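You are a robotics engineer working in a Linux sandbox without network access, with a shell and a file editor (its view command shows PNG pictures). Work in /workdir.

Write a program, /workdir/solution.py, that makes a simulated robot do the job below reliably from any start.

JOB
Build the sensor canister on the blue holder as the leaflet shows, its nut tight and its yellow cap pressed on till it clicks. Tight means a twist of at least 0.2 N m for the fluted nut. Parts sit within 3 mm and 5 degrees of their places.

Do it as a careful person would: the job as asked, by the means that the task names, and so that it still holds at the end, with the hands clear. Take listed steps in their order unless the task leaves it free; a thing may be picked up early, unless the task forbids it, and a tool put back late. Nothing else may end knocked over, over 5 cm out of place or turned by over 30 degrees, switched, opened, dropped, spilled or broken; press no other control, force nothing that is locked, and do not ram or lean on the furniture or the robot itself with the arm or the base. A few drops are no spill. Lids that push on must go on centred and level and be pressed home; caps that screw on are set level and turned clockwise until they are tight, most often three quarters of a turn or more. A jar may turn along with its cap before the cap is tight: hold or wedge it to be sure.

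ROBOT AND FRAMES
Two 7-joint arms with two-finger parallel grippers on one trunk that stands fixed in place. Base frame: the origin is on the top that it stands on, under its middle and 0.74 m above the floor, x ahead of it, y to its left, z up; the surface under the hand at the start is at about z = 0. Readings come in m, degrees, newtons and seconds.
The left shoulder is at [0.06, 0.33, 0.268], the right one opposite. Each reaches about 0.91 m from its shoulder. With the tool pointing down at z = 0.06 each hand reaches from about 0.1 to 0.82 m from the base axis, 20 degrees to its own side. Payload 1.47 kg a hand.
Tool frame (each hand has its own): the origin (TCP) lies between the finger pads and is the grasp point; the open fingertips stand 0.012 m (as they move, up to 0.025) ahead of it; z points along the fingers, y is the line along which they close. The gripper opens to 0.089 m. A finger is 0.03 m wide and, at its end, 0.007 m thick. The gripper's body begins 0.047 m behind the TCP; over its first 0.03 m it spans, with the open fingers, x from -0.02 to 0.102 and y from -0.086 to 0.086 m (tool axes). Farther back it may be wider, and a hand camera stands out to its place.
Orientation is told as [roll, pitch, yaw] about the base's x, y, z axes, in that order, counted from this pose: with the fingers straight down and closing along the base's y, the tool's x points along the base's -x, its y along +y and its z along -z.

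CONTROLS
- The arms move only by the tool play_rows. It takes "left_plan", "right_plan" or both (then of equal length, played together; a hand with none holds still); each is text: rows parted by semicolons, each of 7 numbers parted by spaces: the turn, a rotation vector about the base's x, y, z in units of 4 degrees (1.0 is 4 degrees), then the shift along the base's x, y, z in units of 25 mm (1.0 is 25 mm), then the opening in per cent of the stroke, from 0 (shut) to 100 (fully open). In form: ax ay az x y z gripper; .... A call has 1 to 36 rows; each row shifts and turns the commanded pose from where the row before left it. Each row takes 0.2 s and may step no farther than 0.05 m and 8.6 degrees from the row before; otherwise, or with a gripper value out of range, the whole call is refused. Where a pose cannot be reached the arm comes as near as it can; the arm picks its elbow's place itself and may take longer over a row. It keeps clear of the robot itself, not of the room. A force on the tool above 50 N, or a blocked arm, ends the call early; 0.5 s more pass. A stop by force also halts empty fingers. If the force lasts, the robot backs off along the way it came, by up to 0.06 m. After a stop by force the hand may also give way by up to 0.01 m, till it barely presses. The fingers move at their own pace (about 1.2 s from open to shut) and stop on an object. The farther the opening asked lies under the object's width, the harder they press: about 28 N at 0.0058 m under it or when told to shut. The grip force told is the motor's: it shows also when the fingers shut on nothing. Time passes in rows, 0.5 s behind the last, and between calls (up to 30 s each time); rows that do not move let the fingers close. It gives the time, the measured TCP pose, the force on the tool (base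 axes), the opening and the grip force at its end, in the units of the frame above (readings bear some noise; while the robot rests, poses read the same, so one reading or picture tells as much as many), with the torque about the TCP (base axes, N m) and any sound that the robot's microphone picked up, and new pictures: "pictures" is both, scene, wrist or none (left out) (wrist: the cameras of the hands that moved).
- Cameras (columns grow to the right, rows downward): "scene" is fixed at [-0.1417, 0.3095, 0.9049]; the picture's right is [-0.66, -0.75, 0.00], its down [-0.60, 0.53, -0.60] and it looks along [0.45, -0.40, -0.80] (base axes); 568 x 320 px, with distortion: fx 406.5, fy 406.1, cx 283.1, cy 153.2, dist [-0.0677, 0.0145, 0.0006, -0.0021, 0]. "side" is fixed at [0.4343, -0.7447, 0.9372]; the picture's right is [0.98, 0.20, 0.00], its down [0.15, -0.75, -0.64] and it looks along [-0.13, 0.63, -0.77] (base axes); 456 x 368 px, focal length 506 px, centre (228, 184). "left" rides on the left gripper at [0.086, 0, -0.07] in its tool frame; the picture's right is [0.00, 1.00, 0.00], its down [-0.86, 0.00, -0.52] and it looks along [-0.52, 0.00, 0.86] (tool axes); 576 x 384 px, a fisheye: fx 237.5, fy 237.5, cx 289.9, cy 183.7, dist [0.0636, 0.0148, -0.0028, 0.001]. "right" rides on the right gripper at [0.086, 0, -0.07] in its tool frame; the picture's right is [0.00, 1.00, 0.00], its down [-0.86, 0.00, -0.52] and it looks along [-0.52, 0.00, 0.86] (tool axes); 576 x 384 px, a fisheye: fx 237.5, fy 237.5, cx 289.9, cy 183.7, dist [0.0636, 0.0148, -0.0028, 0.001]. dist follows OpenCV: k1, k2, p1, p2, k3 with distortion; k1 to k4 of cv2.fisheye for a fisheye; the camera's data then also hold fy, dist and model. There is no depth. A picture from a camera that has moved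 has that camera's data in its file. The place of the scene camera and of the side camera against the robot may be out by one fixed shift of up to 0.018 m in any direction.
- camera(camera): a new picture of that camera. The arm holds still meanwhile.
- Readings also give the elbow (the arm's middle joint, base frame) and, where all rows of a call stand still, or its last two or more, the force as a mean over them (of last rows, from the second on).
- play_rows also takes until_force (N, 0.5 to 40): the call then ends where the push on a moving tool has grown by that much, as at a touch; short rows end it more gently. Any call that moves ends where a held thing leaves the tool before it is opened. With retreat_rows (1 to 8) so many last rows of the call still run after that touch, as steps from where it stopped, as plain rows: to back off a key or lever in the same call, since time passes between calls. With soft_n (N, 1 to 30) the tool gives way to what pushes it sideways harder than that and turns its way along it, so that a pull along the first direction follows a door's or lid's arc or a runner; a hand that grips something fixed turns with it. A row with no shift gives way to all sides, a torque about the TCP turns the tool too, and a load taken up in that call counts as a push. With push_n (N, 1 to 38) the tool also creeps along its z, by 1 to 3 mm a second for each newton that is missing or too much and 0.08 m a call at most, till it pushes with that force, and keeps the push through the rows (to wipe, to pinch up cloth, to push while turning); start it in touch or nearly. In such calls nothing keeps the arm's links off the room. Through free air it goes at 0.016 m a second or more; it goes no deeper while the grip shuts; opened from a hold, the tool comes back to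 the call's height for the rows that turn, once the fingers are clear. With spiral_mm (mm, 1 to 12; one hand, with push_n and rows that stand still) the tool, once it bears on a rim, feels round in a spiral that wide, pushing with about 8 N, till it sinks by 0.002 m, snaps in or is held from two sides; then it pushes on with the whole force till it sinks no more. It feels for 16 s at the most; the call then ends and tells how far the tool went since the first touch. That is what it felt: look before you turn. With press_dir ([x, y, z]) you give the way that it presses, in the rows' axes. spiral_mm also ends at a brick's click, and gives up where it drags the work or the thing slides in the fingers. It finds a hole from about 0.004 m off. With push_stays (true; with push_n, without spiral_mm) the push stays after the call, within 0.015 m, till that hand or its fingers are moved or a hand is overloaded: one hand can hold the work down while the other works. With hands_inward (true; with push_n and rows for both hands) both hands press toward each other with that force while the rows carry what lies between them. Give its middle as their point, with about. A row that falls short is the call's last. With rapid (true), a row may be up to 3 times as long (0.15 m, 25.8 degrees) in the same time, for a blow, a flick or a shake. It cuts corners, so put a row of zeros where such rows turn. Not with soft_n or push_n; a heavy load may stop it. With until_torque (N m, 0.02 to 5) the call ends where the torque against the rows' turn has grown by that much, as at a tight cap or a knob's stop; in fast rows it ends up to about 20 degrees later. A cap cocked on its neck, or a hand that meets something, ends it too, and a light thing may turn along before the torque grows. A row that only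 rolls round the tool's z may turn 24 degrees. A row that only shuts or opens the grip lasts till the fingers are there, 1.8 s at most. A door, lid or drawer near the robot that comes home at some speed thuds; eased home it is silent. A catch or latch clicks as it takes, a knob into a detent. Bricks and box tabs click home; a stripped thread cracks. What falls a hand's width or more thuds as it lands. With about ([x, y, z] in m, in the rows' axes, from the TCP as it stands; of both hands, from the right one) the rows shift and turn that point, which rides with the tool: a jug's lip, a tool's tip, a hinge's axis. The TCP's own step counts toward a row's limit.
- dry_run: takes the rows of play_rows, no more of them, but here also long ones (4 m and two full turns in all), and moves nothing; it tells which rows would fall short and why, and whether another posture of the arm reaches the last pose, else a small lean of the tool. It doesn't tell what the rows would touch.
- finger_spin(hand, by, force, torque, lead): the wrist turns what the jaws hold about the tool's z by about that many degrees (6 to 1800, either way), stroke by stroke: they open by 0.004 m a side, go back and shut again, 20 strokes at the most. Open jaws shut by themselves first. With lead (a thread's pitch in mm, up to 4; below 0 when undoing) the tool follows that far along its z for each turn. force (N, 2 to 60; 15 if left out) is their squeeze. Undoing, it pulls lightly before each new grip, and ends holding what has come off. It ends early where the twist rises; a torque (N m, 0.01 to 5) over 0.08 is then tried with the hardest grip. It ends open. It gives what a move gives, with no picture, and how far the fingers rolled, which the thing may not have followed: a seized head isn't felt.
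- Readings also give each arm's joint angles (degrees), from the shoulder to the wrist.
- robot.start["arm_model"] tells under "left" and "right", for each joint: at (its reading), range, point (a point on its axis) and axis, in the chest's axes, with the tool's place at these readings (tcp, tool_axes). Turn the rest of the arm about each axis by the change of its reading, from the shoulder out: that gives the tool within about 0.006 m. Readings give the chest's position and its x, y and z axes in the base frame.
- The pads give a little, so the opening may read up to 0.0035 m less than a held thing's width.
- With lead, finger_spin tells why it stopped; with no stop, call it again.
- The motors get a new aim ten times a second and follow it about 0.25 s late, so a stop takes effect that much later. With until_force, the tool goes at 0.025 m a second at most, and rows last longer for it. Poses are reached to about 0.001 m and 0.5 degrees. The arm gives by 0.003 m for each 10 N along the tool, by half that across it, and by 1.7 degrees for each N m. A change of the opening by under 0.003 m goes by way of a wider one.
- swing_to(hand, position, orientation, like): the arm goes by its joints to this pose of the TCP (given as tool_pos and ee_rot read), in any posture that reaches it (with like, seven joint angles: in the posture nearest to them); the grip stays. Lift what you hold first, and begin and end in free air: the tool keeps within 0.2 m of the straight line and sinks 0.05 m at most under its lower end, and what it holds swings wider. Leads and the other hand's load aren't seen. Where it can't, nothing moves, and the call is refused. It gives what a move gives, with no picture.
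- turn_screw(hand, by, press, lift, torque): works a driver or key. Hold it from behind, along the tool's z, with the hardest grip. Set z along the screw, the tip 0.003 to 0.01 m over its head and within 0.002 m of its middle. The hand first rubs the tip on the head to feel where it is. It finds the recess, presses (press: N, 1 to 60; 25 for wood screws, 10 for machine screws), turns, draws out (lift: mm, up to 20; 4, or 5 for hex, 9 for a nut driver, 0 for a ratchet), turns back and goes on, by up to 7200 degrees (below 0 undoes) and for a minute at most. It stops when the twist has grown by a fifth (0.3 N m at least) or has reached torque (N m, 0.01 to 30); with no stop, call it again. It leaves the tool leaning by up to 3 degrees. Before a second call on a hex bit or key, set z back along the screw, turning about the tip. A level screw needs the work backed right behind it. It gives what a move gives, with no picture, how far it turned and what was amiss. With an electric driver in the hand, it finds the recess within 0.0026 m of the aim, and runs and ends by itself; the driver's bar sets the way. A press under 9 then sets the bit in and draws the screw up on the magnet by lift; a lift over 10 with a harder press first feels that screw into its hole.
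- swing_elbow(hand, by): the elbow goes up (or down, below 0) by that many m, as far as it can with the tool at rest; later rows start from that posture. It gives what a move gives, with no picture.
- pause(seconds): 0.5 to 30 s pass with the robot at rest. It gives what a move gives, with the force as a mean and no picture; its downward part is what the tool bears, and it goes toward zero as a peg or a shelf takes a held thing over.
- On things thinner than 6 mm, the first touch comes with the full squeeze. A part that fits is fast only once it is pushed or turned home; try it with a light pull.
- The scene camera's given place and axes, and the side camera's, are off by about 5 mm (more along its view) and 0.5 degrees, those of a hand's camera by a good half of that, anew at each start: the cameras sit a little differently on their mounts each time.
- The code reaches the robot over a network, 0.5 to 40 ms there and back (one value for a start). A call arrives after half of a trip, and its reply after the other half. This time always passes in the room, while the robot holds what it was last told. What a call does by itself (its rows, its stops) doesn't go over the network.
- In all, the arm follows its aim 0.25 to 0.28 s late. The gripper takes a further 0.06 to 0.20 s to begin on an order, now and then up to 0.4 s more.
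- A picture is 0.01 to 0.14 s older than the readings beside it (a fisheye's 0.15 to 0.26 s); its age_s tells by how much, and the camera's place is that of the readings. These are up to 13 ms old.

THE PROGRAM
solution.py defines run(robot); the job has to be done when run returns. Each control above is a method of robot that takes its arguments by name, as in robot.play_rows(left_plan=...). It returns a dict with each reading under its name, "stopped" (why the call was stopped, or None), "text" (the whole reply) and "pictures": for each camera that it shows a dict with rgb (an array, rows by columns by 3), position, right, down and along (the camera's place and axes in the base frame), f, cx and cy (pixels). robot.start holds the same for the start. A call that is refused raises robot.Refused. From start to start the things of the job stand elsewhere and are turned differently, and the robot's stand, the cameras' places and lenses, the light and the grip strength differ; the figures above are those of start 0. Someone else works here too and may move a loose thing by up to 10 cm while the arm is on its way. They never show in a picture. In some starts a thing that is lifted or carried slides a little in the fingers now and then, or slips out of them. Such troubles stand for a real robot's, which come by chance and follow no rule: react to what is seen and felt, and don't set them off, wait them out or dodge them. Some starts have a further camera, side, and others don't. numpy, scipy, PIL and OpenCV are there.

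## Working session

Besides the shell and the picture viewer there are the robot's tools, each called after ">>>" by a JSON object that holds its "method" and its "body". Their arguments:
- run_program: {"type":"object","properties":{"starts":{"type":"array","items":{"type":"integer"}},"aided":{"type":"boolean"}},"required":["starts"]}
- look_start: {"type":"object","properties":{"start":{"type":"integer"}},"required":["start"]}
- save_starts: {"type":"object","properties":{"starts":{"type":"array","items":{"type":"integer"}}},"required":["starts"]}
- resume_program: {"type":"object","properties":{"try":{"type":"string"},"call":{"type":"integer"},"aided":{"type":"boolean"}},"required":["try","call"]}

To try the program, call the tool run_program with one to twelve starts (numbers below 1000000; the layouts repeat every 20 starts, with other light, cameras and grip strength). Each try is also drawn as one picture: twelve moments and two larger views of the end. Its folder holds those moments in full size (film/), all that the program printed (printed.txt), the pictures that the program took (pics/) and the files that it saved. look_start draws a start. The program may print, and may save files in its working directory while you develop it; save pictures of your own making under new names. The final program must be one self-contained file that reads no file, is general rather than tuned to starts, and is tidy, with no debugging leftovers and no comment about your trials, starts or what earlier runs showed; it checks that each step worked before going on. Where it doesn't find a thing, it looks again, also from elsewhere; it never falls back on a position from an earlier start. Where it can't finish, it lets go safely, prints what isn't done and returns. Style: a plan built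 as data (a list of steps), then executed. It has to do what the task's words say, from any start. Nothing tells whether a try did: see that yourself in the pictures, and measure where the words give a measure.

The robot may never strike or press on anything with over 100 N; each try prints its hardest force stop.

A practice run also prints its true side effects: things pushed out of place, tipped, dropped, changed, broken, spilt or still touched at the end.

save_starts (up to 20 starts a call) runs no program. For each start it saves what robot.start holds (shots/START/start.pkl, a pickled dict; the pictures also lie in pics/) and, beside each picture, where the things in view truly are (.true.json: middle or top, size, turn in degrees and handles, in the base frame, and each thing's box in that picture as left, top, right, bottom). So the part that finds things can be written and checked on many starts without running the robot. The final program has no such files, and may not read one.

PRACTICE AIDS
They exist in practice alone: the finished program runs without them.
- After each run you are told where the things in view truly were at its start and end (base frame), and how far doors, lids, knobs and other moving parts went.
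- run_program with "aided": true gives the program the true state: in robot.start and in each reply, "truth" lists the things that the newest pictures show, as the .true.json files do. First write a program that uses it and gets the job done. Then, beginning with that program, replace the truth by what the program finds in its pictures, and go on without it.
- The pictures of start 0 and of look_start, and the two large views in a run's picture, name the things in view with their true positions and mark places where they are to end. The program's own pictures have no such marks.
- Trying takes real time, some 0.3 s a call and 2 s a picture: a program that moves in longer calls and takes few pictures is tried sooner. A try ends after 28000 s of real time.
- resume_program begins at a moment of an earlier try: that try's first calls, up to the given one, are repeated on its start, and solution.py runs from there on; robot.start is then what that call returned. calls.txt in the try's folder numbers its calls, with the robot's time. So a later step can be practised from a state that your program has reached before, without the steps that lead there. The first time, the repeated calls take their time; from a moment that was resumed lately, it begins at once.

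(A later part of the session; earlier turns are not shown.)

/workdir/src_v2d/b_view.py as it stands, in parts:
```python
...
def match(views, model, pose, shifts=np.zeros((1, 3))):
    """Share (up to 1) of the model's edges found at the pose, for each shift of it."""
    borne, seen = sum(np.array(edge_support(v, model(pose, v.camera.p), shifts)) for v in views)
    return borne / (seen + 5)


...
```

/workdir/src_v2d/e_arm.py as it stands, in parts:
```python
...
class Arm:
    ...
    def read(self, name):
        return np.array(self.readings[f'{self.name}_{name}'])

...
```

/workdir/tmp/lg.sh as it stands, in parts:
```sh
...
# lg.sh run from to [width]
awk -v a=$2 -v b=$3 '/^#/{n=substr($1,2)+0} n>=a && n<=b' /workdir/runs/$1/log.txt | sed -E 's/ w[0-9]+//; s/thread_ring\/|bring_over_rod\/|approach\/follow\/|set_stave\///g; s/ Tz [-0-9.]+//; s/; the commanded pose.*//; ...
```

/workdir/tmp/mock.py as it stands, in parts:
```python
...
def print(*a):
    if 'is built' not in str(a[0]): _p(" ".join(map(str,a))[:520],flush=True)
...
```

```bash
cd /workdir; awk 'NR<=123' runs/026_start13/log.txt | grep -E "^#[0-9]+ t[0-9.]+ w[0-9]+ r " | tail -3 | cut -c1-220; sed -n 108,119p runs/026_start13/log.txt | cut -c1-200; grep -c "REFUSED" runs/02[2-6]*/log.txt | tr '\n' ' '; grep -h "would meet" runs/*/log.txt | cut -c1-200 | head
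```

```text
#16 t41.8 w86 r survey p 179.9 -63.5 229.6 err 0.3 -0.2 -0.4 | 0.2 0.0 0.1 F -0.1 -0.5 -0.9 Tz 0.00 gap 88.6 J 63 -36 2 149 2 67 90
#17 t44.9 w89 r survey/approach/make_way/swing p 320.6 -400.2 300.1 err -0.2 -0.2 0.1 | -0.1 -0.1 -0.0 F 0.8 0.1 0.8 Tz -0.01 gap 88.6 J -15 -42 -0 140 -0 81 0
#55 t136.9 w225 r _fs/fetch_stave/take/approach/make_way/swing p 357.2 -626.6 299.4 err 0.2 0.5 -0.6 | -0.1 0.1 0.3 F 0.2 -0.5 -0.2 Tz -0.01 gap 88.6 J -45 -11 0 117 -0 74 -0
#87 t210.5 w329 l confirm/move p 269.4 -78.7 220.5 err -2.7 2.0 0.5 | -0.0 -0.1 0.1 F 1.3 0.4 -0.8 Tz 0.00 gap 12.0 J 54 21 3 91 12 96 26
#88 t211.3 w332 l confirm p 269.4 -78.9 220.4 err -2.7 1.8 0.4 | 0.0 0.0 0.0 F -0.1 -0.1 0.4 Tz 0.01 gap 12.0 J 54 21 3 91 12 96 26
    presence confirm/seen_in 0.8
== set stave 4, pads outward cpu 27
   GRASP stave left tilt -30 open 36 at 291.7 -249.9 54.0 lean 0
#89 t212.8 w333 l _fs/fetch_stave/take/approach p 269.4 -78.9 220.3 err -2.7 1.8 0.3 | 0.0 0.0 0.0 F 0.8 1.3 -0.8 Tz 0.03 gap 35.8 J 54 21 3 91 12 96 26
#90 t215.9 w336 l _fs/fetch_stave/take/approach/swing p 291.4 -245.8 219.9 err -0.3 -0.1 -0.1 | 0.0 0.1 -0.1 F 0.0 0.5 0.3 Tz -0.04 gap 35.8 J 67 13 -1 112 25 29 136
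#91 t216.7 w339 l _fs/fetch_stave/take p 291.3 -245.7 219.7 err -0.4 0.0 -0.3 | 0.0 0.1 -0.2 F 0.0 -0.7 0.1 Tz 0.00 gap 35.8 J 67 13 -1 112 25 29 136
#92 t217.8 w340 l _fs/fetch_stave/take/move p 291.9 -246.6 153.3 err 0.2 -0.9 0.4 | 0.1 0.2 -0.3 F 0.7 0.1 -0.4 Tz 0.00 gap 35.8 J 65 20 2 115 32 21 130
#93 t218.6 w342 l _fs/fetch_stave/take p 291.8 -246.5 153.4 err 0.1 -0.8 0.5 | 0.1 0.1 -0.2 F 0.6 -0.4 0.2 Tz 0.00 gap 35.8 J 65 20 2 115 31 21 130
#94 t221.4 w345 l _fs/fetch_stave/take/feel p 291.6 -246.0 119.0 err -0.1 -0.3 -0.2 | 0.0 0.1 -0.2 F 0.1 -0.7 -0.8 Tz -0.01 gap 35.8 J 63 23 5 115 35 16 125
#95 t223.0 w347 l _fs/fetch_stave/take/shut_on/set_fingers p 291.7 -246.0 118.8 err -0.0 -0.3 -0.4 | 0.0 0.1 -0.2 F -0.2 -0.1 -0.1 Tz 0.01 gap 6.9 J 63 23 5 115 35 16 125
runs/022_start0/log.txt:0 runs/022_start1/log.txt:0 runs/022_start13/log.txt:0 runs/022_start18/log.txt:5 runs/022_start2/log.txt:0 runs/022_start26/log.txt:0 runs/022_start27/log.txt:0 runs/022_start5/log.txt:0 runs/023_start18/log.txt:0 runs/024_start11/log.txt:0 runs/024_start14/log.txt:0 runs/024_start17/log.txt:0 runs/024_start18/log.txt:0 runs/024_start3/log.txt:0 runs/024_start6/log.txt:0 runs/024_start7/log.txt:0 runs/024_start9/log.txt:0 runs/025_start0/log.txt:3 runs/025_start1/log.txt:0 runs/025_start11/log.txt:1 runs/025_start3/log.txt:0 runs/025_start4/log.txt:3 runs/025_start6/log.txt:1 runs/025_start7/log.txt:0 runs/025_start9/log.txt:1 runs/026_start10/log.txt:1 runs/026_start12/log.txt:0 runs/026_start13/log.txt:4 runs/026_start15/log.txt:1 runs/026_start18/log.txt:6 runs/026_start2/log.txt:2 runs/026_start5/log.txt:0 runs/026_start8/log.txt:4 #55 t123.6 w270 r thread_ring/bring_over_rod/fetch/move p 206.4 230.9 190.6 err 0.3 -0.4 134.3 | 0.0 0.0 -0.2 F 0.0 0.7 1.2 Tz 0.02 gap 49.8 J 75 23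 0 93 0 64 90 right hand out of reach, approached as
#24 t64.3 w111 l set_foot/fetch/approach/follow/swing p 222.6 -221.7 229.4 err 113.5 -24.6 9.4 | 3.4 9.7 35.4 F -0.5 0.2 -0.4 Tz 0.01 gap 22.1 J 54 10 22 111 -12 44 -136 left hand out of reach, approa
#28 t75.7 w125 l set_foot/fetch/approach/follow/swing p 162.4 -214.3 273.7 err 30.7 -7.0 31.7 | -3.6 -23.5 -77.2 F -0.8 -0.6 -0.4 Tz -0.04 gap 22.1 J 58 5 21 108 2 53 -3 left hand out of reach, approa
#29 t75.7 w129 l set_foot/fetch/approach/follow/swing p 162.4 -214.3 273.7 err 48.7 -15.3 53.7 | -21.6 -38.9 -106.2 F -0.8 -0.6 -0.4 Tz -0.04 gap 22.1 J 58 5 21 108 2 53 -3 left hand out of reach, app
#30 t78.5 w130 l set_foot/fetch/approach/follow/swing p 162.5 -214.3 273.8 err 48.8 -15.3 53.8 | -21.7 -38.9 -106.3 F -0.1 0.1 0.4 Tz -0.04 gap 22.1 J 58 5 21 108 2 53 -4 left hand out of reach, appro
#52 t119.0 w193 l take/approach/swing p 112.5 -210.4 221.4 err 31.3 0.0 1.4 | -9.1 -13.7 -27.9 F 0.4 0.3 0.2 Tz 0.00 gap 49.9 J 76 5 1 118 33 46 62 left hand out of reach, approached as far as the arm
#53 t119.0 w197 l take/approach/swing p 112.5 -210.4 221.4 err 37.3 -0.5 1.4 | -11.0 -16.4 -33.4 F 0.4 0.3 0.2 Tz 0.00 gap 49.9 J 76 5 1 118 33 46 62 left hand out of reach, approached as far as the a
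#54 t121.3 w198 l take/approach/swing p 111.3 -210.6 220.1 err 36.1 -0.7 0.1 | -10.3 -15.7 -32.0 F -0.9 0.2 0.1 Tz 0.05 gap 49.9 J 76 5 1 118 34 46 64 left hand out of reach, approached as far as the 
#55 t121.3 w202 l take/approach/swing p 111.3 -210.6 220.1 err 36.1 -0.7 0.1 | -10.3 -15.7 -32.0 F -0.9 0.2 0.1 Tz 0.05 gap 49.9 J 76 5 1 118 34 46 64 left hand out of reach, approached as far as the 
#56 t123.8 w203 l take/approach/swing p 111.4 -210.6 220.2 err 36.2 -0.7 0.2 | -10.3 -15.7 -32.0 F 0.1 0.9 0.4 Tz 0.00 gap 49.9 J 76 5 1 118 34 46 64 left hand out of reach, approached as far as the a
```

```bash
cd /workdir; grep -h "REFUSED" runs/02[56]*/log.txt | sed -E 's/^REFUSED [^ ]+ //' | cut -c1-200 | sort | uniq -c; grep -h -B1 -A3 "REFUSED" runs/02[56]*/log.txt | grep -E "^#" | sed -E 's/ t[0-9.]+ w[0-9]+//; s/ err .* J / J /; s/_fs\/|fetch_stave\///g' | cut -c1-130 | head -60
```

```text
     27 it found no way there; nothing moved
#111 r _flip/turn_over/reach/approach/move p 275.0 -156.5 220.8 J 36 -40 3 152 2 68 164
#112 r _flip/turn_over/reach/approach/swing p 275.0 -156.5 220.8 J 36 -40 3 152 2 68 164
#113 r _flip/turn_over/reach/approach/swing p 347.8 -82.3 307.1 J 87 -57 -66 145 20 51 -15
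#114 r _flip/turn_over/reach/approach/swing p 450.6 -119.6 380.3 J 96 -88 -74 142 1 32 -74
#175 r _flip/turn_over/reach/approach/move p 296.0 26.7 221.1 J 52 -7 4 126 1 61 146
#176 r _flip/turn_over/reach/approach/swing p 296.0 26.7 221.1 J 52 -7 4 126 1 61 146
#177 r _flip/turn_over/reach/approach/swing p 383.1 -62.4 308.4 J 46 -10 -37 133 64 82 -65
#178 r _flip/turn_over/reach/approach/swing p 450.5 -120.6 380.7 J 46 -13 -48 135 81 86 -125
#312 l turn_over/reach/approach/move p 319.9 120.1 219.2 J 34 -25 4 142 2 64 101
#313 l turn_over/reach/approach/swing p 319.9 120.1 219.2 J 34 -25 4 142 2 64 101
#314 l turn_over/reach/approach/swing p 432.7 107.8 362.8 J 65 -22 -61 136 71 75 -111
#315 l turn_over/reach/approach/swing p 449.5 120.2 380.3 J 66 -23 -64 136 75 75 -124
#331 r stand_up/put_down/reach/approach/move p 664.7 -273.5 221.8 J 8 28 -3 81 1 71 167
#332 r stand_up/put_down/reach/approach/swing p 664.7 -273.5 221.8 J 8 28 -3 81 1 71 167
#333 r stand_up/put_down/reach/approach/swing p 417.1 -387.8 170.8 J -42 23 21 105 15 100 -41
#334 r stand_up/put_down/reach/approach/swing/_call/release/set_fingers p 329.5 -381.9 220.1 J -70 22 34 118 26 114 -151
#107 l _flip/turn_over/reach/approach/move p 435.5 -49.0 219.9 J 42 13 3 103 -1 65 52
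#108 l _flip/turn_over/reach/approach/swing p 435.5 -49.0 219.9 J 42 13 3 103 -1 65 52
#109 l _flip/turn_over/reach/approach/swing p 449.3 119.8 380.9 J 9 -9 -15 135 85 93 -126
#110 r _flip/turn_over/reach/approach p 354.2 -499.9 299.8 J -30 -27 -0 131 0 76 0
#174 l turn_over/reach/approach/move p 217.8 -153.9 220.5 J 64 8 9 109 -2 63 55
#175 l turn_over/reach/approach/swing p 217.8 -153.9 220.5 J 64 8 9 109 -2 63 55
#176 l turn_over/reach/approach/swing p 449.5 120.0 379.9 J 26 -10 -30 135 84 90 -126
#177 r turn_over/reach/approach p 293.3 -465.3 299.4 J -30 -42 -0 140 0 82 -0
#261 r _flip/turn_over/reach/approach/move p 324.1 -342.7 219.8 J -1 -42 -2 154 -1 69 100
#262 r _flip/turn_over/reach/approach/swing p 324.1 -342.7 219.8 J -1 -42 -2 154 -1 69 100
#263 r _flip/turn_over/reach/approach/swing p 437.0 -121.1 365.3 J 82 -51 -70 139 49 51 -98
#264 r _flip/turn_over/reach/approach/swing p 450.4 -119.6 380.5 J 86 -56 -72 138 50 46 -110
#170 l _flip/turn_over/reach/approach/move p 228.2 -83.1 220.0 J 64 -4 3 123 0 61 61
#171 l _flip/turn_over/reach/approach/swing p 228.2 -83.1 220.0 J 64 -4 3 123 0 61 61
#172 l _flip/turn_over/reach/approach/swing p 450.4 118.4 380.6 J 42 -12 -45 135 82 87 -125
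#173 r _flip/turn_over/reach/approach p 388.3 -418.0 300.1 J -15 -27 0 131 0 76 0
#260 r stand_up/loose_parts/search/inspect/looks_at/reach/approach/swing p 168.3 119.1 240.0 J 75 -2 2 117 0 65 16
#261 r stand_up/loose_parts/search/inspect/looks_at/reach/approach/swing p 141.5 119.5 231.9 J 75 -2 4 119 0 63 46 right hand out 
#396 r hand_over/reach/approach/move p 398.8 -202.8 220.0 J 24 -20 -3 138 -1 62 -152
#397 r hand_over/reach/approach/swing p 398.8 -202.8 220.0 J 24 -20 -3 138 -1 62 -152
#398 r hand_over/reach/approach/swing p 417.5 -88.2 441.9 J -6 -31 17 122 47 72 51
#399 r hand_over/reach/approach/swing p 414.7 -81.1 464.4 J -8 -32 18 120 51 73 68
#96 l approach/move p 292.0 -245.7 221.9 J 66 13 -1 112 25 30 137
#97 l approach/swing p 292.0 -245.7 221.9 J 66 13 -1 112 25 30 137
#98 l approach/swing p 241.2 -159.0 233.9 J 60 -3 12 127 -15 37 -37 left hand out of reach, approached as far as the arm can: row 
#191 l reach/approach/swing p 264.9 -124.8 289.7 J 76 10 4 97 -29 85 -65
#192 l reach/approach/swing p 292.1 -299.8 221.9 J 82 23 -17 99 31 34 136
#294 r hand_over/reach/approach/move p 349.0 -283.3 219.4 J 10 -36 -1 150 -1 66 -160
#295 r hand_over/reach/approach/swing p 349.0 -283.3 219.4 J 10 -36 -1 150 -1 66 -160
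#296 r hand_over/reach/approach/swing p 415.8 -101.3 434.4 J -22 -35 26 122 54 79 39
#297 r hand_over/reach/approach/swing p 416.7 -83.1 464.0 J -24 -35 27 119 59 80 63
#382 r hand_over/reach/approach/move p 341.0 -157.4 219.7 J 33 -27 -2 144 -1 63 -153
#383 r hand_over/reach/approach/swing p 341.0 -157.4 219.7 J 33 -27 -2 144 -1 63 -153
#384 r hand_over/reach/approach/swing p 397.1 -74.1 431.8 J -7 -37 25 123 38 67 42
#385 r hand_over/reach/approach/swing p 398.9 -66.2 472.6 J -14 -40 28 119 45 70 74
#199 l reach/approach/swing p 381.7 -105.8 289.8 J 61 42 0 47 -16 116 -33
#200 l reach/approach/swing p 391.4 -353.5 247.0 J 69 42 -13 65 30 50 137
#174 l hand_over/move p 378.1 94.8 457.9 J 13 -48 -1 149 82 56 85
#175 l approach/swing p 378.1 94.8 457.9 J 13 -48 -1 149 82 56 85
#176 l approach/swing p 390.9 0.7 328.1 J 32 -23 6 134 30 43 -69
#177 l approach/swing p 372.1 -115.9 290.6 J 47 -7 9 125 -8 32 -164
#179 r reach/approach/make_way/swing p 250.6 -521.0 299.6 J -44 -42 -0 140 -0 81 0
#180 l reach/approach/swing p 372.1 -115.6 290.8 J 47 -7 9 125 -8 32 -164
#181 l reach/approach/swing p 532.7 -173.6 235.1 J 41 50 -6 46 30 86 50
```

```bash
cd /workdir; cat > tmp/a2.py <<'E'
import re,glob,numpy as np
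ok=[];bad=[]
for f in glob.glob('/workdir/runs/02[2-6]*/log.txt'):
    last={};L=open(f).read().split('\n');ref=0
    for i,l in enumerate(L):
        if l.startswith('REFUSED'): ref=1; continue
        m=re.match(r'#\d+ t(\S+) w\d+ ([lr]) (\S+) p (\S+ \S+ \S+) .* J ((?:-?\d+ ?){7})(.*)',l)
        if not m: continue
        h=m[2];J=np.array(m[5].split(),float);p=np.array(m[4].split(),float)
        if m[3].endswith('swing') and h in last:
            if ref==1: ref=2; b=[last[h],J,f[14:26]]; bad.append(b); 
            elif ref==2: b[1]=J
            else: ok.append((last[h],J))
        else: ref=0
        last[h]=J
d=np.array([np.abs(b-a) for a,b in ok]);print(len(ok),len(bad))
print('ok dJ7 hist',np.histogram(d[:,6],[0,60,120,150,180,210,240,270,300,360])[0])
for a,b in ok:
    if abs(b-a)[6]>230: print('ok ',a.astype(int),b.astype(int))
for a,b,f in bad: print('bad',a.astype(int),b.astype(int),int(abs(b-a)[6]),f)
E
python tmp/a2.py | head -70
```

```text
2293 32
ok dJ7 hist [1068  697  148  142   59  119   51    7    2]
ok  [ 61 -69   0 144   0 105 -79] [ 54 -51   3 138   2  93 156]
ok  [ 46  -7   4 123   1  64 -90] [ 38 -13   3 129   1  64 141]
ok  [ 56  12   0 112  30  34 124] [  57   19    4   90   -2   70 -158]
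ok  [  57   11   -2  105    0   64 -127] [ 51  29   0  88  28  42 124]
ok  [  14  -56    0  160    0   75 -157] [  0 -48   1 156   1  71  99]
ok  [  14  -55    0  160    0   75 -158] [  0 -47   1 156   1  71  99]
ok  [ 14 -22   3 142   4  52 165] [  21  -15   -2  134   -1   61 -159]
ok  [  30   -5    6  124    0   61 -120] [ 26  -8   2 127   0  61 143]
ok  [  26   -4   10  120    1   65 -104] [ 26  -7   2 123   0  64 127]
ok  [ 26  -7   2 123   0  64 127] [  38   -5   -2  124    0   61 -120]
ok  [  37   -5   -2  124    0   61 -120] [ 25  -8   3 127   1  61 142]
ok  [  31   -8    3  124    1   65 -146] [ 17  -2   9 117   1  65  86]
ok  [   3  -12   -1  131    0   61 -142] [-11  -7   4 126   1  61  94]
ok  [  23  -20   -1  139    0   62 -149] [ 17 -28   1 145   0  63 116]
ok  [  73  -15    0  130    0   64 -162] [ 66  -7   7 126   1  61  76]
ok  [ 57  19   0  90   0  70 158] [ 61  29   2  76  -1  75 -77]
ok  [  24  -20   -2  139   -1   62 -148] [ 16 -28   2 145   1  63 116]
ok  [   0    0    8  114    0   66 -132] [  0   4   0 110   0  66 100]
ok  [   3    7    0  110    0   63 -124] [  2   5  -6 112   0  63 140]
ok  [  -1   17    4   97   -1   66 -145] [-2 23 -2 88  1 69 93]
ok  [  49    3    3  114    0   63 -127] [ 49  22   0  98  31  40 119]
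ok  [  22  -61    0  162    0   79 -143] [  7 -56   0 160   0  76 112]
ok  [  19  -15    0  134    0   61 -106] [  9 -20   2 138   1  62 156]
ok  [  60    1    6  118    0   61 -114] [ 60  18   0 105  26  33 131]
ok  [   3  -51   -1  158   -1   73 -135] [-13 -49   1 157   1  72 120]
ok  [   4  -45   -2  155   -1   70 -146] [ 29 -35   1 124  21  56  91]
ok  [ -4 -38   1 148   1  70  96] [  11  -38    0  151    0   66 -160]
ok  [  10  -38    0  151    0   66 -160] [ -1 -31   1 147   1  64  99]
ok  [   1    2    6  113    0   65 -132] [  3   6  -4 108   0  66  99]
ok  [ 44  13   0 102   0  65 166] [ 45  20   5  93  -2  68 -98]
ok  [  31   -6    2  125    0   61 -169] [ 20   0   6 118   0  62  95]
ok  [  17  -13   -1  128    0   64 -164] [  7  -3   3 119   0  64  70]
ok  [  13  -21   -2  139   -1   62 -148] [  2 -17   1 136   0  61 112]
ok  [  17   12    1  104    0   64 -116] [ 15   9  -3 107   0  64 148]
ok  [ 17  16   2  95   0  69 -81] [ 15   8  -3 106   0  67 152]
ok  [  11    7    5  106   -1   66 -164] [13 17 -4 93  1 70 70]
ok  [  14   10    4  102   -1   67 -122] [ 15  12  -5 101   1  68 110]
ok  [  16   12    3  104   -1   64 -115] [ 13   9   0 108   0  64 149]
ok  [  17   10    2  102    0   67 -122] [ 13  12  -2 100   1  68 110]
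ok  [  17   12    1  104    0   64 -115] [ 14   9  -2 108   0  64 149]
ok  [ 18  16   0  95   0  69 -82] [ 18   8  -6 106   1  66 151]
ok  [  20   11   -2  105    0   64 -122] [ 15   9  -4 108   1  64 141]
ok  [ 55  12   2 100   0  68  76] [  55    3    7  111    0   66 -158]
ok  [ 80  -5   4 120   0  64 -97] [ 69  -9   6 125   1  64 134]
ok  [ 20  -4   3 119   0  65 -77] [ 16 -12   0 128   0  64 156]
ok  [ 15 -17   3 136   1  61 167] [   8   17   -1  104  -34   45 -106]
ok  [ -18  -14    0  130    0   64 -158] [-32  -5   6 121   0  64  74]
ok  [ 16 -15   2 134   1  61  92] [  19  -15    0  134    0   61 -160]
ok  [  54   -2    3  121    0   62 -124] [ 53  16   0 107  31  36 121]
ok  [  18  -18   -1  136    0   61 -168] [  6 -11   4 130   1  61  94]
ok  [ 25  -8   3 124   0  64 -73] [ 20 -18   0 133   0  64 161]
ok  [  14  -16   -1  135    0   61 -104] [  2 -21   3 140   1  62 157]
ok  [ -3 -32   2 144   1  68 138] [  22  -21   -1  140    0   62 -152]
ok  [  22  -22   -1  140   -1   62 -152] [ 12 -18   0 136   0  61 109]
ok  [  60    5    0  112    0   63 -118] [ 55  23   1  97  27  37 127]
ok  [ 46  13   0 102   0  65 119] [  50   13    4  102   -1   65 -118]
ok  [ 18 -12   2 128   0  64 -80] [ 11 -21   1 136   0  65 152]
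ok  [ -17  -31   -2  146   -1   64 -150] [-30 -22   2 140   1  62  84]
ok  [ -25  -57    0  160    0   77 -142] [  8 -49   3 157   2  72 163]
ok  [ 61  -4   2 120   0  64  83] [  73  -12   -2  127    0   64 -149]
ok  [ 60   2  -5 113   0  65 115] [  56    1    8  113    0   65 -116]
ok  [ 65 -12   6 128   2  64 145] [ 77  -5   3 120   0  64 -86]
ok  [  59    4    2  114    0   62 -120] [ 55  -1   2 116   0  65 116]
ok  [  49   12    4  100   -1   68 -167] [50 23 -2 85  1 72 67]
ok  [-59 -10  -3 118   0  73 -82] [-72 -17   2 132   1  64 149]
ok  [  43  -31    0  147    0   64 -138] [ 33 -33   2 145   1  68  94]
ok  [  15  -31   -2  144   -1   68 -166] [  5 -20   0 135   0  65  65]
ok  [  3  28   1  77   0  75 -95] [  0  22  -2  86   1  72 138]Exception ignored on flushing sys.stdout:
BrokenPipeError: [Errno 32] Broken pipe
```

```bash
cd /workdir; for s in 2 8 10 12 13 18; do echo "-- $s"; grep -E "DRAG|drag_out/(feel|bear)|FOUND" runs/026_start$s/log.txt | grep -A3 DRAG | grep -v "^--" | sed -E 's/ t[0-9.]+ w[0-9]+//; s/_fs\/|fetch_stave\///g; s/ Tz.* J [-0-9 ]*/ /; s/ \| [-0-9. ]*F/ F/; s/ x [-0-9. ]* z/ z/; s/\[\(.*//; s/the force on the tool changed by as much as was asked/TOUCH/; s/; the commanded.*//' | cut -c1-200; done
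```

```text
-- 2
   DRAG from 457.2 -265.2 3.9 to 452.0 -235.6 3.9
#240 r drag_out/feel p 457.6 -264.0 31.3 err 0.4 1.2 13.8 F 0.2 -0.1 1.0 stopped in row 14 (right hand): TOUCH
#241 r drag_out/bear_down p 453.0 -235.6 31.5 err 0.6 -1.1 0.2 F 0.7 -2.7 2.6 
   FOUND stave  s 0.79 458.6 -256.3 3.7 lean 88.7 z 0.23 -0.97 0.02 
   DRAG from 458.6 -257.0 3.3 to 448.3 -228.9 3.3
#265 r drag_out/feel p 459.2 -256.6 31.5 err 0.6 0.4 13.8 F 0.5 -0.1 0.6 stopped in row 14 (right hand): TOUCH
#266 r drag_out/bear_down p 448.2 -228.8 31.3 err -0.7 -0.4 -0.2 F -0.9 -1.3 4.8 
   FOUND stave  s 0.78 456.2 -248.9 3.5 lean 89.6 z 0.24 -0.97 0.01 
-- 8
   DRAG from 283.1 -265.5 3.7 to 313.1 -265.5 3.7
#249 l drag_out/feel p 282.8 -266.5 31.3 err -0.3 -1.0 12.9 F -0.6 0.4 0.5 stopped in row 14 (left hand): TOUCH
#250 l drag_out/bear_down p 312.9 -266.9 31.3 err 0.1 -0.4 0.0 F 0.0 -0.2 3.0 
   FOUND stave  s 0.83 313.6 -266.4 3.0 lean 89.4 z -0.25 -0.97 0.01 
-- 10
   DRAG from 455.3 -216.1 3.5 to 450.0 -186.5 3.5
#155 r drag_out/feel p 455.6 -216.0 31.4 err 0.3 0.1 13.5 F 0.1 -0.8 0.8 stopped in row 14 (right hand): TOUCH
#156 r drag_out/bear_down p 450.6 -186.7 31.4 err 0.2 -0.2 0.0 F 0.1 0.0 2.2 
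   FOUND stave  s 0.83 453.0 -190.3 2.6 lean 89.9 z 0.15 -0.99 0.00 
   DRAG from 460.2 -210.1 3.9 to 445.2 -184.2 3.9
#224 r drag_out/feel p 460.2 -209.9 31.4 err 0.0 0.2 13.1 F -0.5 0.3 0.5 stopped in row 15 (right hand): TOUCH
#225 r drag_out/bear_down p 444.8 -184.8 31.2 err -0.4 -0.9 -0.2 F 0.5 -1.2 3.5 
   FOUND stave  s 0.83 457.2 -199.5 3.3 lean 90.1 z 0.11 -0.99 -0.00 
   DRAG from 457.1 -199.6 3.6 to 446.9 -171.4 3.6
#249 r drag_out/feel p 457.5 -199.6 31.4 err 0.4 0.0 13.8 F -0.6 -0.3 0.6 stopped in row 13 (right hand): TOUCH
#250 r drag_out/bear_down p 446.4 -171.1 31.4 err -0.8 0.3 0.0 F -0.4 0.9 3.5 
   FOUND stave  s 0.84 455.2 -186.5 3.0 lean 90.0 z 0.11 -0.99 0.00 
-- 12
-- 13
-- 18
   DRAG from 472.4 -95.0 3.9 to 453.1 -72.0 3.9
#208 r drag_out/feel p 472.7 -95.5 31.3 err 0.3 -0.5 12.3 F -0.1 -0.6 1.0 stopped in row 15 (right hand): TOUCH
#209 r drag_out/bear_down p 453.6 -72.5 31.4 err 0.2 0.0 0.1 F 1.5 -2.4 4.1 
   FOUND stave  s 0.81 462.8 -82.3 3.7 lean 90.3 z -0.52 0.85 -0.01 
```

```bash
cd /workdir; grep -n -E "STRAYS|FOUND|!!|DROP" runs/026_start15/log.txt | tail -32 | head -14 | cut -c1-200; echo; grep -n -E "STRAYS|FOUND|!!|DROP" runs/026_start18/log.txt | cut -c1-180 | awk 'NR<=36'; tail -c 600 tmp/dev.py
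```

```text
480:   STRAYS stave reach 625 cpu 2 0
493:   STRAYS stave reach 625 cpu 3 0
506:   STRAYS stave reach 625 cpu 3 0
507:!! Trouble('the stave is not to be found')
521:   STRAYS stave reach 625 cpu 2 0
534:   STRAYS stave reach 625 cpu 3 0
547:   STRAYS stave reach 625 cpu 2 0
548:!! Trouble('the stave is not to be found')
562:   STRAYS stave reach 625 cpu 2 0
575:   STRAYS stave reach 625 cpu 2 0
588:   STRAYS stave reach 625 cpu 3 0
589:!! Trouble('the stave is not to be found')
603:   STRAYS stave reach 625 cpu 2 0
616:   STRAYS stave reach 625 cpu 2 0

173:   DROP stave
176:!! Slip('the stave slipped out of the fingers')
185:   STRAYS stave reach 280 cpu 2 4
186:   FOUND stave  s 0.80 553.7 -351.5 12.1 lean 89.9 x -0.14 -0.99 0.01 z 0.99 -0.14 0.00 [('force stave', '0.3 1.5 -1.1', 90, -98.0)]
187:   FOUND stave  s 0.80 553.7 -351.5 12.1 lean 90.0 x -0.14 -0.99 0.01 z 0.99 -0.14 -0.00 [('force stave', '0.3 1.5 -1.1', 90, -98.0)]
199:   STRAYS stave reach 65 cpu 2 4
200:   FOUND stave  s 0.76 554.4 -350.7 13.5 lean 89.3 x -0.14 -0.99 -0.03 z -0.99 0.14 0.01 [('force stave', '-0.4 0.7 -2.5', 90, -98.0)]
201:   FOUND stave  s 0.76 554.5 -350.7 13.6 lean 89.8 x -0.14 -0.99 -0.01 z -0.99 0.14 0.00 [('force stave', '-0.5 0.7 -2.6', 90, -98.0)]
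236:   DROP stave
239:!! Slip('the stave slipped out of the fingers')
249:   STRAYS stave reach 280 cpu 3 4
250:   FOUND stave  s 0.32 475.1 -94.3 14.4 lean 55.1 x 0.02 -0.68 -0.73 z 0.55 -0.60 0.57 [('force stave', '-3.1 -0.7 -10.4', 90, 32.0)]
251:   FOUND stave  s 0.30 476.4 -94.1 18.2 lean 50.8 x 0.16 -0.67 -0.73 z 0.54 -0.56 0.63 [('force stave', '-4.4 -0.9 -14.2', 90, 32.0)]
263:   STRAYS stave reach 65 cpu 2 4
264:   FOUND stave  s 0.85 472.4 -95.0 3.9 lean 89.5 x -0.12 -0.06 -0.99 z -0.52 0.85 0.01 [('force stave', '-0.4 -0.0 0.1', 90, 32.0)]
265:   FOUND stave  s 0.85 472.4 -95.0 3.9 lean 89.4 x -0.12 -0.06 -0.99 z -0.52 0.85 0.01 [('force stave', '-0.4 -0.0 0.1', 90, 32.0)]
274:!! Trouble('the stave lay where no hand could pinch it')
283:   STRAYS stave reach 280 cpu 3 4
284:   FOUND stave  s 0.81 462.8 -82.3 3.7 lean 90.3 x 0.07 0.04 -1.00 z -0.52 0.85 -0.01 [('force stave', '0.2 0.3 0.3', 90, 31.0)]
285:   FOUND stave  s 0.81 462.7 -82.3 3.6 lean 90.3 x 0.03 0.01 -1.00 z -0.52 0.86 -0.00 [('force stave', '0.3 0.3 0.4', 90, 31.0)]
299:   STRAYS stave reach 65 cpu 2 3
300:   FOUND stave  s 0.34 451.7 -63.7 3.4 lean 90.0 x 0.28 0.17 -0.94 z 0.52 -0.86 0.00 [('force stave', '11.3 -18.3 0.6', 90, 31.0)]
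301:   FOUND stave  s 0.34 450.5 -61.9 3.4 lean 89.2 x 0.14 0.07 -0.99 z 0.51 -0.86 0.01 [('force stave', '12.5 -20.1 0.6', 90, 31.0)]
308:!! Trouble('the stave is no longer where it was')
317:   STRAYS stave reach 280 cpu 3 4
318:   FOUND stave  s 0.84 463.0 -82.6 2.9 lean 90.0 x 0.07 0.04 -1.00 z -0.52 0.86 0.00 [('force stave', '0.0 0.6 1.1', 90, 31.0)]
319:   FOUND stave  s 0.84 463.0 -82.6 2.9 lean 90.0 x 0.07 0.04 -1.00 z -0.52 0.86 0.00 [('force stave', '0.0 0.6 1.1', 90, 31.0)]
331:   STRAYS stave reach 65 cpu 2 4
332:   FOUND stave  s 0.34 450.6 -61.9 3.0 lean 89.0 x 0.30 0.16 -0.94 z 0.51 -0.86 0.02 [('force stave', '12.4 -20.1 1.0', 90, 31.0)]
333:   FOUND stave  s 0.33 449.0 -59.6 3.2 lean 89.5 x 0.12 0.06 -0.99 z 0.51 -0.86 0.01 [('force stave', '14.0 -22.4 0.8', 90, 31.0)]
341:!! Trouble('the stave is no longer where it was')
350:   STRAYS stave reach 280 cpu 3 4
351:   FOUND stave  s 0.43 464.5 -84.9 7.9 lean 52.9 x -0.71 0.25 -0.65 z -0.29 0.74 0.60 [('force stave', '-1.5 2.9 -3.9', 90, 31.0)]
352:   FOUND stave  s 0.42 465.5 -84.8 10.8 lean 49.8 x -0.65 0.37 -0.67 z -0.26 0.72 0.65 [('force stave', '-2.5 2.8 -6.8', 90, 31.0)]
364:   STRAYS stave reach 65 cpu 2 4
365:   FOUND stave  s 0.85 462.9 -82.2 4.3 lean 89.9 x 0.11 0.06 -0.99 z 0.52 -0.86 0.00 [('force stave', '0.1 0.2 -0.3', 90, 31.0)]
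in d['loose']]
    v.holder=d['holder'] and Pose(*d['holder']); v.rack=d['rack'] and Pose(*d['rack'])
    v.kind,v.grip=(KN[d['load'][0]],Pose(*d['load'][1])) if d['load'] else (None,None)
    v.held=v.grip and v.tool@v.grip
    return v
def idx(run,where='',step=''):
    out=[]
    for l in open(f'/workdir/runs/{run}/log.txt'):
        if l.startswith('=='): st=l
        if l.startswith('#'):
            k=int(l.split()[0][1:]); w=l.split()[4]
            if os.path.exists(f'/workdir/runs/{run}/v{k:03d}.pkl') and w.endswith(where) and step in st and k not in out: out.append(k)
    return out
```

```bash
cd /workdir; cat src/d_find.py
```

```text
# ---------------------------------------------------------------- finding things

def work_area(step, z=0.0):
    return grid(np.arange(-0.05, 0.8, step), np.arange(-0.8, 0.55, step), [z])[:, :, 0]


def colour_votes(views, points, test):
    """Share of the views in which the colour at each point passes the test."""
    seen = np.array([v.shows(points) for v in views])
    passed = np.array([test(v.colours(points)) for v in views])
    return (passed & seen).sum(0) / (seen.sum(0) + 0.5)


def sight_fingers(views):
    """Shifts one camera's mount until the open fingers appear where they are."""
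    views, lens = [v.unmasked() for v in views], views[0].lens
    for reach, step in ((9, 1.0), (1, 0.25)):
        steps = np.arange(-reach, reach + step / 2, step)
        errors = grid(steps, steps, steps).reshape(-1, 3)
        score = sum(edge_support(v, finger_edges(v.tool, None), -errors * MM @ (v.tool @ CAMERA_MOUNT).R.T, 0.3)[0]
                    for v in views[:2])
        lens.correct(lens.error + np.r_[errors[score.argmax()], 0, 0, 0])


def calibrate(views, landmarks):
    """Fits the cameras' mounts to the open fingers and to landmarks (edge model, pose). Returns their poses."""
    lenses = list(dict.fromkeys(v.lens for v in views))
    spread = np.r_[np.tile([5, 5, 5, 0.5, 0.5, 0.5], len(lenses)), np.tile([20, 20, 5], len(landmarks))]
    x = np.concatenate([lens.error for lens in lenses] + [np.zeros(3 * len(landmarks))])

    def poses_of(y):
        for k, lens in enumerate(lenses):
            lens.correct(y[6 * k:6 * k + 6])
        return [Pose(pose.p + vec(dx, dy, 0) * MM, about_z(yaw) @ pose.R)
                for (_, pose), (dx, dy, yaw) in zip(landmarks, y[6 * len(lenses):].reshape(-1, 3))]

    for reach in (3, 1.5, 1.5):
        poses, sightings = poses_of(x), []
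        for view in views:
            shapes = [model(pose, view.camera.p) for (model, _), pose in zip(landmarks, poses)]
            fingers = finger_edges(view.tool, None)
            found = zip(nearest_edges(view, join(*shapes), reach), nearest_edges(view.unmasked(), fingers, reach))
            sightings.append((view, [pose.local(e.points) for pose, e in zip(poses, shapes)], fingers.points,
                              *map(np.concatenate, found)))

        def misses(y):
            at, parts = poses_of(y), [y / spread]
            for view, local_points, finger_points, uv, normals, weights in sightings:
                points = np.concatenate([pose.world(p) for pose, p in zip(at, local_points)] + [finger_points])
                parts.append(((view.project(points) - uv) * normals).sum(1) * weights)
            return np.concatenate(parts)

        x = least_squares(misses, x, loss='soft_l1', f_scale=0.3, x_scale=spread, max_nfev=8).x
    return poses_of(x)


def coloured_patch(views, test, z, width):
    """Middle of the square of this width on the level z that shows most of a colour, and that share."""
    points = work_area(0.005, z)
    votes = ndimage.uniform_filter(colour_votes(views, points, test) ** 2, int(width / 0.005))
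    return points[votes >= 0.9 * votes.max()].mean(0), votes.max()


def find_holder(views):
    """The holder's pose, its x pointing away from the robot, or None."""
    middle, share = coloured_patch(views, is_holder_blue, HOLDER_TOP, 0.065)
    near = best_views(views, middle, 3)
    if share < 0.2 or not near:
        return None
    pose = best_pose(near, holder_edges, Pose.upright(*middle[:2]), range(-72, 108, 6), 0.016, 0.002)
    return pose if match(near, holder_edges, pose)[0] > 0.35 else None


def find_rack(views, holder):
    """The pose of the rack with its six staves, or None."""
    middle, _ = coloured_patch(views, is_stave_red, 0.09, 0.15)
    near = best_views(views, middle, 4)
    if not near:
        return None
    pose = best_pose(near, rack_edges, Pose.upright(*middle[:2], 0, holder.yaw), (0, 90), 0.045, 0.003)
    return pose if match(near, rack_edges, pose)[0] > 0.25 else None


def find_leaflet(views, holder):
    """The pose of the leaflet that stands behind the holder, or None."""
    def lower_edge(pose, eye):
        return moved(line([0, -0.15, 0], [0, 0.15, 0], 30), pose)

    def slide(model, pose, axis, distances):
        shifts = np.outer(distances, pose.R[:, axis])
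        scores = match(views, model, pose, shifts)
        return pose.shifted(shifts[scores.argmax()]), scores.max()

    pose, _ = max((slide(lower_edge, holder @ Pose.upright(0, 0, 0, yaw), 0, np.arange(0.07, 0.3, 0.0015))
                   for yaw in np.arange(-15, 15.1, 0.75)), key=lambda trial: trial[1])
    pose, _ = slide(leaflet_edges, pose, 1, np.arange(-0.25, 0.25, 0.0015))
    pose = best_pose(views, leaflet_edges, pose, [0], 0, 1)
    return pose if match(views, leaflet_edges, pose)[0] > 0.3 else None


def bare_table(view):
    """Mask of the pixels that show the empty table."""
    image = np.log(cv2.GaussianBlur(view.image, (0, 0), 1.0))
    slope = np.hypot(cv2.Sobel(image, -1, 1, 0), cv2.Sobel(image, -1, 0, 1)).max(-1) / 8
    tint = cv2.blur(np.ptp(cv2.blur(image, (3, 3)), axis=-1), (3, 3))
    regions, count = ndimage.label(ndimage.binary_erosion((slope < 0.03) & (tint < 0.08) & (view.open > 0)))
    sizes = np.bincount(regions.ravel())
    sizes[0] = 0
    return ndimage.binary_dilation(regions == sizes.argmax()).astype(np.uint8)


def clutter_heights(views, cells, levels):
    """How high things may stand on each cell: up to the first level that a sight of the bare table crosses."""
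    masks = [bare_table(v) for v in views]
    heights, hidden = np.zeros(len(cells)), np.arange(len(cells))
    for level, above in zip(levels, levels[1:]):
        points = cells[hidden] + UP * level
        hidden = hidden[sum(sample(mask, v.project(points), cv2.INTER_NEAREST) for v, mask in zip(views, masks)) == 0]
        heights[hidden] = above
    return heights


def top_view(views, low, high, z, step=0.0015):
    """The views' colours on the level z between two corners, the sharpest view counting most."""
    shape = np.ceil((high - low) / step / 8).astype(int) * 8
    coarse = grid(*(low[k] + (np.arange(0, shape[k], 8) + 3.5) * step for k in (0, 1)), [z])[:, :, 0]
    total, weight = np.zeros((*shape, 3), np.float32), np.full((*shape, 1), 1e-9, np.float32)
    for view in views:
        sight = view.camera.p - coarse
        sharpness = np.maximum(sight[..., 2], 0) / np.linalg.norm(sight, axis=-1) ** 3
        uv, w = (cv2.resize(a.astype(np.float32), tuple(shape[::-1])) for a in (view.project(coarse), sharpness ** 4))
        w = (w * sample(cv2.erode(view.open, None).astype(np.float32), uv))[..., None]
        total += w * sample(view.image, uv)
        weight += w
    return np.log(total / weight + 1e-3)


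def edge_directions(log_image, faint):
    """Twice the direction across the edge at each pixel, as complex numbers (rows are the real axis) that are
    short where the edge is faint."""
    gradient = cv2.Sobel(log_image, -1, 0, 1) / 8 + 1j * cv2.Sobel(log_image, -1, 1, 0) / 8
    return (gradient ** 2).sum(-1) / ((np.abs(gradient) ** 2).sum(-1) + faint)


def peaks(score, spacing, least, count):
    """Indices of the highest peaks of a map."""
    cells = np.argwhere((score == ndimage.maximum_filter(score, spacing)) & (score > least))
    return cells[np.argsort(-score[tuple(cells.T)])[:count]]


def round_spots(views, kind, low, high, count, step=0.0015):
    """Places whose top view shows a rim of the kind's size around its colour, best first."""
    image = top_view(views, low, high, kind.body[2], step)
    direction, radius = edge_directions(image, 0.002), kind.radius / step
    z = grid(*[np.arange(-int(radius) - 3, int(radius) + 4)] * 2) @ [1, 1j]
    band = np.exp(-0.5 * (np.abs(z) - radius) ** 2)
    rim = band / band.sum() * unit(z[..., None].view(float)).view(complex)[..., 0] ** 2
    score = sum(cv2.filter2D(np.float32(part(direction)), -1, np.float32(part(rim))) for part in (np.real, np.imag))
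    inside = np.float32((np.abs(z) < radius) & (np.abs(z) >= BORE / step))
    score *= np.sqrt(cv2.filter2D(np.float32(kind.has_colour(image)), -1, inside / inside.sum()).clip(0))
    return [Pose.upright(*(low + cell * step)) for cell in peaks(score, 11, 0.15, count)]


def coarseness(view, point):
    sight = view.camera.p - point
    return np.linalg.norm(sight) ** 3 / max(sight[2], 1e-3)


def best_views(views, point, count):
    """Those views that show the point from near and from above."""
    return sorted((view for view in views if view.shows(point)), key=lambda view: coarseness(view, point))[:count]


def likeness(views, kind, pose):
    """How well (up to 1) the pictures agree with a part of this kind at this pose."""
    face = pose.world(kind.face())
    return match(views, kind.edges, pose)[0] * min(1.0, 1.5 * colour_votes(views, face, kind.has_colour).mean())


def presence(view, kind, pose):
    """A rating that passes 0.45 where a part is at the pose expected for it, even in the hand's shadow."""
    return match([view], kind.edges, pose)[0] + 0.3 * colour_votes([view], pose.world(kind.face()), kind.has_colour).mean()


def find_standing(views, kind, low, high):
    """Candidates (likeness, pose) for round parts of this kind that stand on the table between two corners."""
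    found = []
    for pose in round_spots(views, kind, low, high, 5):
        near = best_views(views, pose.p + UP * kind.body[2], 4)
        if near:
            pose = best_pose(near, kind.edges, pose, range(0, 60, 5) if kind is FOOT else [0], 0.003, 0.001)
            found.append((likeness(near, kind, pose), pose))
    return found


def resting(kind, rotation, place):
    """The pose in which a part of this orientation has its middle over the place and its lowest point on it."""
    lowest = (np.vstack(kind.blocks()) @ rotation[2]).min()
    return Pose(place - (*(rotation @ kind.middle)[:2], lowest), rotation)


def body_spots(views, kind, places, count):
    """Of a grid of places, those over which the views show the body of a round part, flat or on its side."""
    def body_edges(pose, eye):
        return moved(in_sight(drum_edges(*kind.body, pose.local(eye)), pose.local(eye), [kind.body]), pose)

    fields = [edge_directions(np.log(view.image), 0.001) * view.open for view in views]
    fields = [cv2.GaussianBlur(np.float32(np.dstack([field.real, field.imag])), (0, 0), 0.8) for field in fields]
    colour = ndimage.uniform_filter(colour_votes(views, places + UP * kind.radius / 2, kind.has_colour), 5)
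    likely, score = (colour > 0.25) & (places[..., 2] < 0.03), np.zeros(colour.shape)
    tiles = grid(*map(np.arange, colour.shape)) // 32 @ [1000, 1]
    for tile in np.unique(tiles[likely]):
        cells = likely & (tiles == tile)
        centre = places[cells].mean(0)
        near = sorted(zip(views, fields), key=lambda pair: coarseness(pair[0], centre))[:4]
        for rotation in [leaning(0, 0), leaning(0, 180)] + [leaning(yaw, 90) for yaw in range(0, 180, 12)]:
            borne, total = 0, 5
            for view, field in near:
                edges = body_edges(resting(kind, rotation, centre), view.camera.p)
                normals = view.edges_in_picture(edges.points, edges.tangents)[1] @ [1j, 1]
                found = sample(field, view.project(edges.points + (places[cells] - centre)[:, None])) @ [1, 1j]
                borne, total = borne + (found / normals ** 2).real @ edges.weights, total + edges.weights.sum()
            score[cells] = np.maximum(score[cells], borne / total)
    return places[tuple(peaks(score, 7, 0.4 * score.max(), count).T)]


def resting_pose(views, kind, place):
    """The pose of a round part that rests in some way about this place."""
    def likeliest(poses):
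        return sorted(poses, key=lambda pose: -evidence(views, kind.edges, pose))

    def fitted(pose):
        return fit_freely(views, kind.edges, pose, pose.world(kind.middle), 0.3, 1)

    rests = [best_shift(views, kind.edges, resting(kind, rotation, place), 0.003, 0.0015)[0] for rotation in kind.rests()]
    best = likeliest(map(fitted, likeliest(rests)[:5]))[0]
    if kind is FOOT and best.lean > 50:
        pivot, across = best.world(kind.middle), unit(np.cross(UP, best.R[:, 2]))
        best = likeliest(best.turned(UP * a + across * b, pivot) for a, b in product(range(-6, 7), range(-10, 11)))[0]
        best = fitted(likeliest(best @ Pose.upright(0, 0, 0, roll) for roll in range(0, 60, 6))[0])
    return best


def find_resting(views, kind, places):
    """Candidates (likeness, pose) for round parts of this kind that rest in any way on a grid of places."""
    found = []
    for place in body_spots(views, kind, places, 6):
        near = best_views(views, place, 4)
        if near:
            pose = resting_pose(near, kind, place)
            found.append((likeness(near, kind, pose), pose))
    return found


def red_lumps(views, low, high, count):
    """Points of the largest lumps that the views agree to be of the staves' colour."""
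    step = max(0.003, (high - low).max() / 250)
    points = grid(*(np.arange(a, b, step) for a, b in zip([*low, step], [*high, 0.11])))
    solid, seen = np.ones(points.shape[:3], bool), np.zeros(points.shape[:3], int)
    for view in views:
        coloured = STAVE.has_colour(np.log(view.image))
        verdict = sample(view.open * np.uint8(2 - coloured), view.project(points[solid]), cv2.INTER_NEAREST)
        seen[solid] += verdict == 1
        solid[solid] = verdict < 2
    solid &= seen >= 2
    labels = ndimage.label(ndimage.binary_dilation(solid, iterations=3))[0] * solid
    sizes = np.bincount(labels.ravel())[1:]
    return [points[labels == index + 1] for index in np.argsort(-sizes)[:count] if sizes[index] > 15]


def pads_in_front(views, pose):
    """Whether a stave at this pose has its dark pads on the side of its x."""
    frontal = np.array([unit(pose.local(view.camera.p) - STAVE.middle)[0] for view in views])
    dark = np.array([1 - STAVE.has_colour(view.colours(pose.world(STAVE_PADS))).mean() for view in views])
    return (dark - 0.5) @ frontal ** 3 > 0


def find_staves(views, low, high):
    """Candidates (likeness, pose) for staves that rest in any way between two corners."""
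    found = []
    for lump in red_lumps(views, low, high, 5):
        middle = lump.mean(0)
        near, axis = best_views(views, middle, 3), np.linalg.svd(lump - middle, full_matrices=False)[2][0]
        axis *= np.copysign(1, axis[2])
        rotations = [leaning(bearing(axis), np.degrees(np.arccos(axis[2]))) @ about_z(roll) for roll in range(0, 360, 15)]
        trials = [best_shift(near, STAVE.edges, Pose(middle - rotation @ STAVE.middle, rotation), 0.006, 0.002,
                             np.arange(-0.012, 0.0061, 0.002)) for rotation in rotations]
        for pose, _ in sorted(trials, key=lambda trial: -trial[1])[:4]:
            pose = fit_freely(near, STAVE.edges, pose, middle, 5, 10)
            if not pads_in_front(near, pose):
                pose = fit_freely(near, STAVE.edges, pose @ Pose.upright(0, 0, 0, 180), middle, 5, 10)
            found.append((likeness(near, STAVE, pose), pose))
    return found


def fit_held_stave(view, pose):
    """The pose of a stave that hangs from the fingers, corrected for how it sits and leans between them."""
    def pose_of(x):
        return pose.turned(pose.R[:, 1] * x[1], pose.world(UP * 0.09)).shifted((pose.R[:, 0] * x[0] + UP * x[2]) * MM)
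    return pose_of(fit_edges([view], STAVE.edges, pose_of, vec(1, 1, 3), (3, 1.5)) * (1, 1, 0))
```

```bash
cd /workdir; sed -n 365,460p runs/026_start18/log.txt | grep -E "STRAYS|FOUND|!!|DROP|GRASP" | cut -c1-170 | head -12; grep -n -E "STRAYS|FOUND|!!|DROP" runs/026_start15/log.txt | grep -A7 DROP | tail -8 | cut -c1-180; cat tmp/t4.py
```

```text
   FOUND stave  s 0.85 462.9 -82.2 4.3 lean 89.9 x 0.11 0.06 -0.99 z 0.52 -0.86 0.00 [('force stave', '0.1 0.2 -0.3', 90, 31.0)]
   FOUND stave  s 0.84 463.0 -82.2 4.2 lean 89.8 x 0.15 0.09 -0.98 z 0.52 -0.86 0.00 [('force stave', '-0.0 0.2 -0.2', 90, 31.0)]
   GRASP stave right tilt 0 open 33 at 462.9 -82.2 4.3 lean 90
   DROP stave
!! Slip('the stave slipped out of the fingers')
   STRAYS stave reach 280 cpu 3 4
   FOUND stave  s 0.82 449.1 -273.6 2.9 lean 89.8 x -0.04 0.01 1.00 z 0.34 0.94 0.00 [('force stave', '-0.1 -0.4 1.1', 90, -20.0)]
   FOUND stave  s 0.81 449.1 -273.6 3.0 lean 89.8 x -0.04 0.01 1.00 z 0.34 0.94 0.00 [('force stave', '-0.1 -0.4 1.0', 90, -20.0)]
   STRAYS stave reach 65 cpu 1 4
   FOUND stave  s 0.82 449.0 -273.8 3.8 lean 89.3 x 0.00 -0.01 1.00 z 0.34 0.94 0.01 [('force stave', '0.0 -0.2 0.2', 90, -20.0)]
   FOUND stave  s 0.82 449.0 -273.8 3.7 lean 89.3 x 0.00 -0.01 1.00 z 0.34 0.94 0.01 [('force stave', '0.0 -0.2 0.3', 90, -20.0)]
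   GRASP stave right tilt 0 open 35 at 449.0 -273.8 3.8 lean 89
262:   DROP stave
265:!! Slip('the stave slipped out of the fingers')
275:   STRAYS stave reach 280 cpu 3 0
288:   STRAYS stave reach 625 cpu 3 0
301:   STRAYS stave reach 625 cpu 2 0
302:!! Trouble('the stave is not to be found')
316:   STRAYS stave reach 625 cpu 3 0
329:   STRAYS stave reach 625 cpu 3 0
exec(open('/workdir/tmp/dev.py').read())
O=pickle.load(open('tmp/drops2.pkl','rb'))
def scene_of(v):
    sc=Scene([vec(.06,.33,.268),vec(.06,-.33,.268)]); d=v.d
    sc.holder,sc.rack,sc.leaflet=(Pose(*d[k]) for k in ('holder','rack','leaflet')); sc.loose=[p for p in v.loose]; sc.built=v.built
    sc.fixtures=height_map(sc.fixture_blocks()); return sc
names=sys.argv[1].split(','); RES={}
for i,o in enumerate(O):
    if not any(n in o['name'] for n in names) or not o['T'] or o['T']['centre'][2]<0: continue
    kind=KN[o['name']]; V=[lv(o['run'],k) for k in o['ks']]; sc=scene_of(V[0])
    if o['mode']==9: sc.loose=[p for p in sc.loose if p.kind is not FOOT]
    V=[sc.screened(v) for v in V]; lo,hi=o['at'][:2]-.28,o['at'][:2]+.28; t0=time.time()
    F=find_fallen_staves(V,lo,hi) if kind is STAVE else find_resting(V,kind,sc.supports(lo,hi))
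    c=lambda p:p.world(UP*kind.height/2); T=np.array(o['T']['centre'])
    F=[(s,p) for s,p in F if sc.is_free_for(Part(kind,p))]
    right=[(k,s,p) for k,(s,p) in enumerate(F) if np.linalg.norm(c(p)-T)<0.02]; wrong=max([s for s,p in F if np.linalg.norm(c(p)-T)>=0.02],default=0)
    txt='MISS'
    if right:
        k,s,p=max(right,key=lambda r:r[1]); txt=f"#{k} s{s:.2f} err {np.round((c(p)-T)*1000).astype(int)} lean {p.lean:.0f}"; RES[i]=p
        if kind is STAVE: txt+=f" x_z {p.R[2,0]:.2f}"
    print(i,o['name'][-5:],f"d{flat_distance(T,o['at'])*1000:.0f} z{T[2]*1000:.0f} tilt {o['T']['tilt']}:",txt,f"| wrong {wrong:.2f} t{time.time()-t0:.0f}",flush=True)
```

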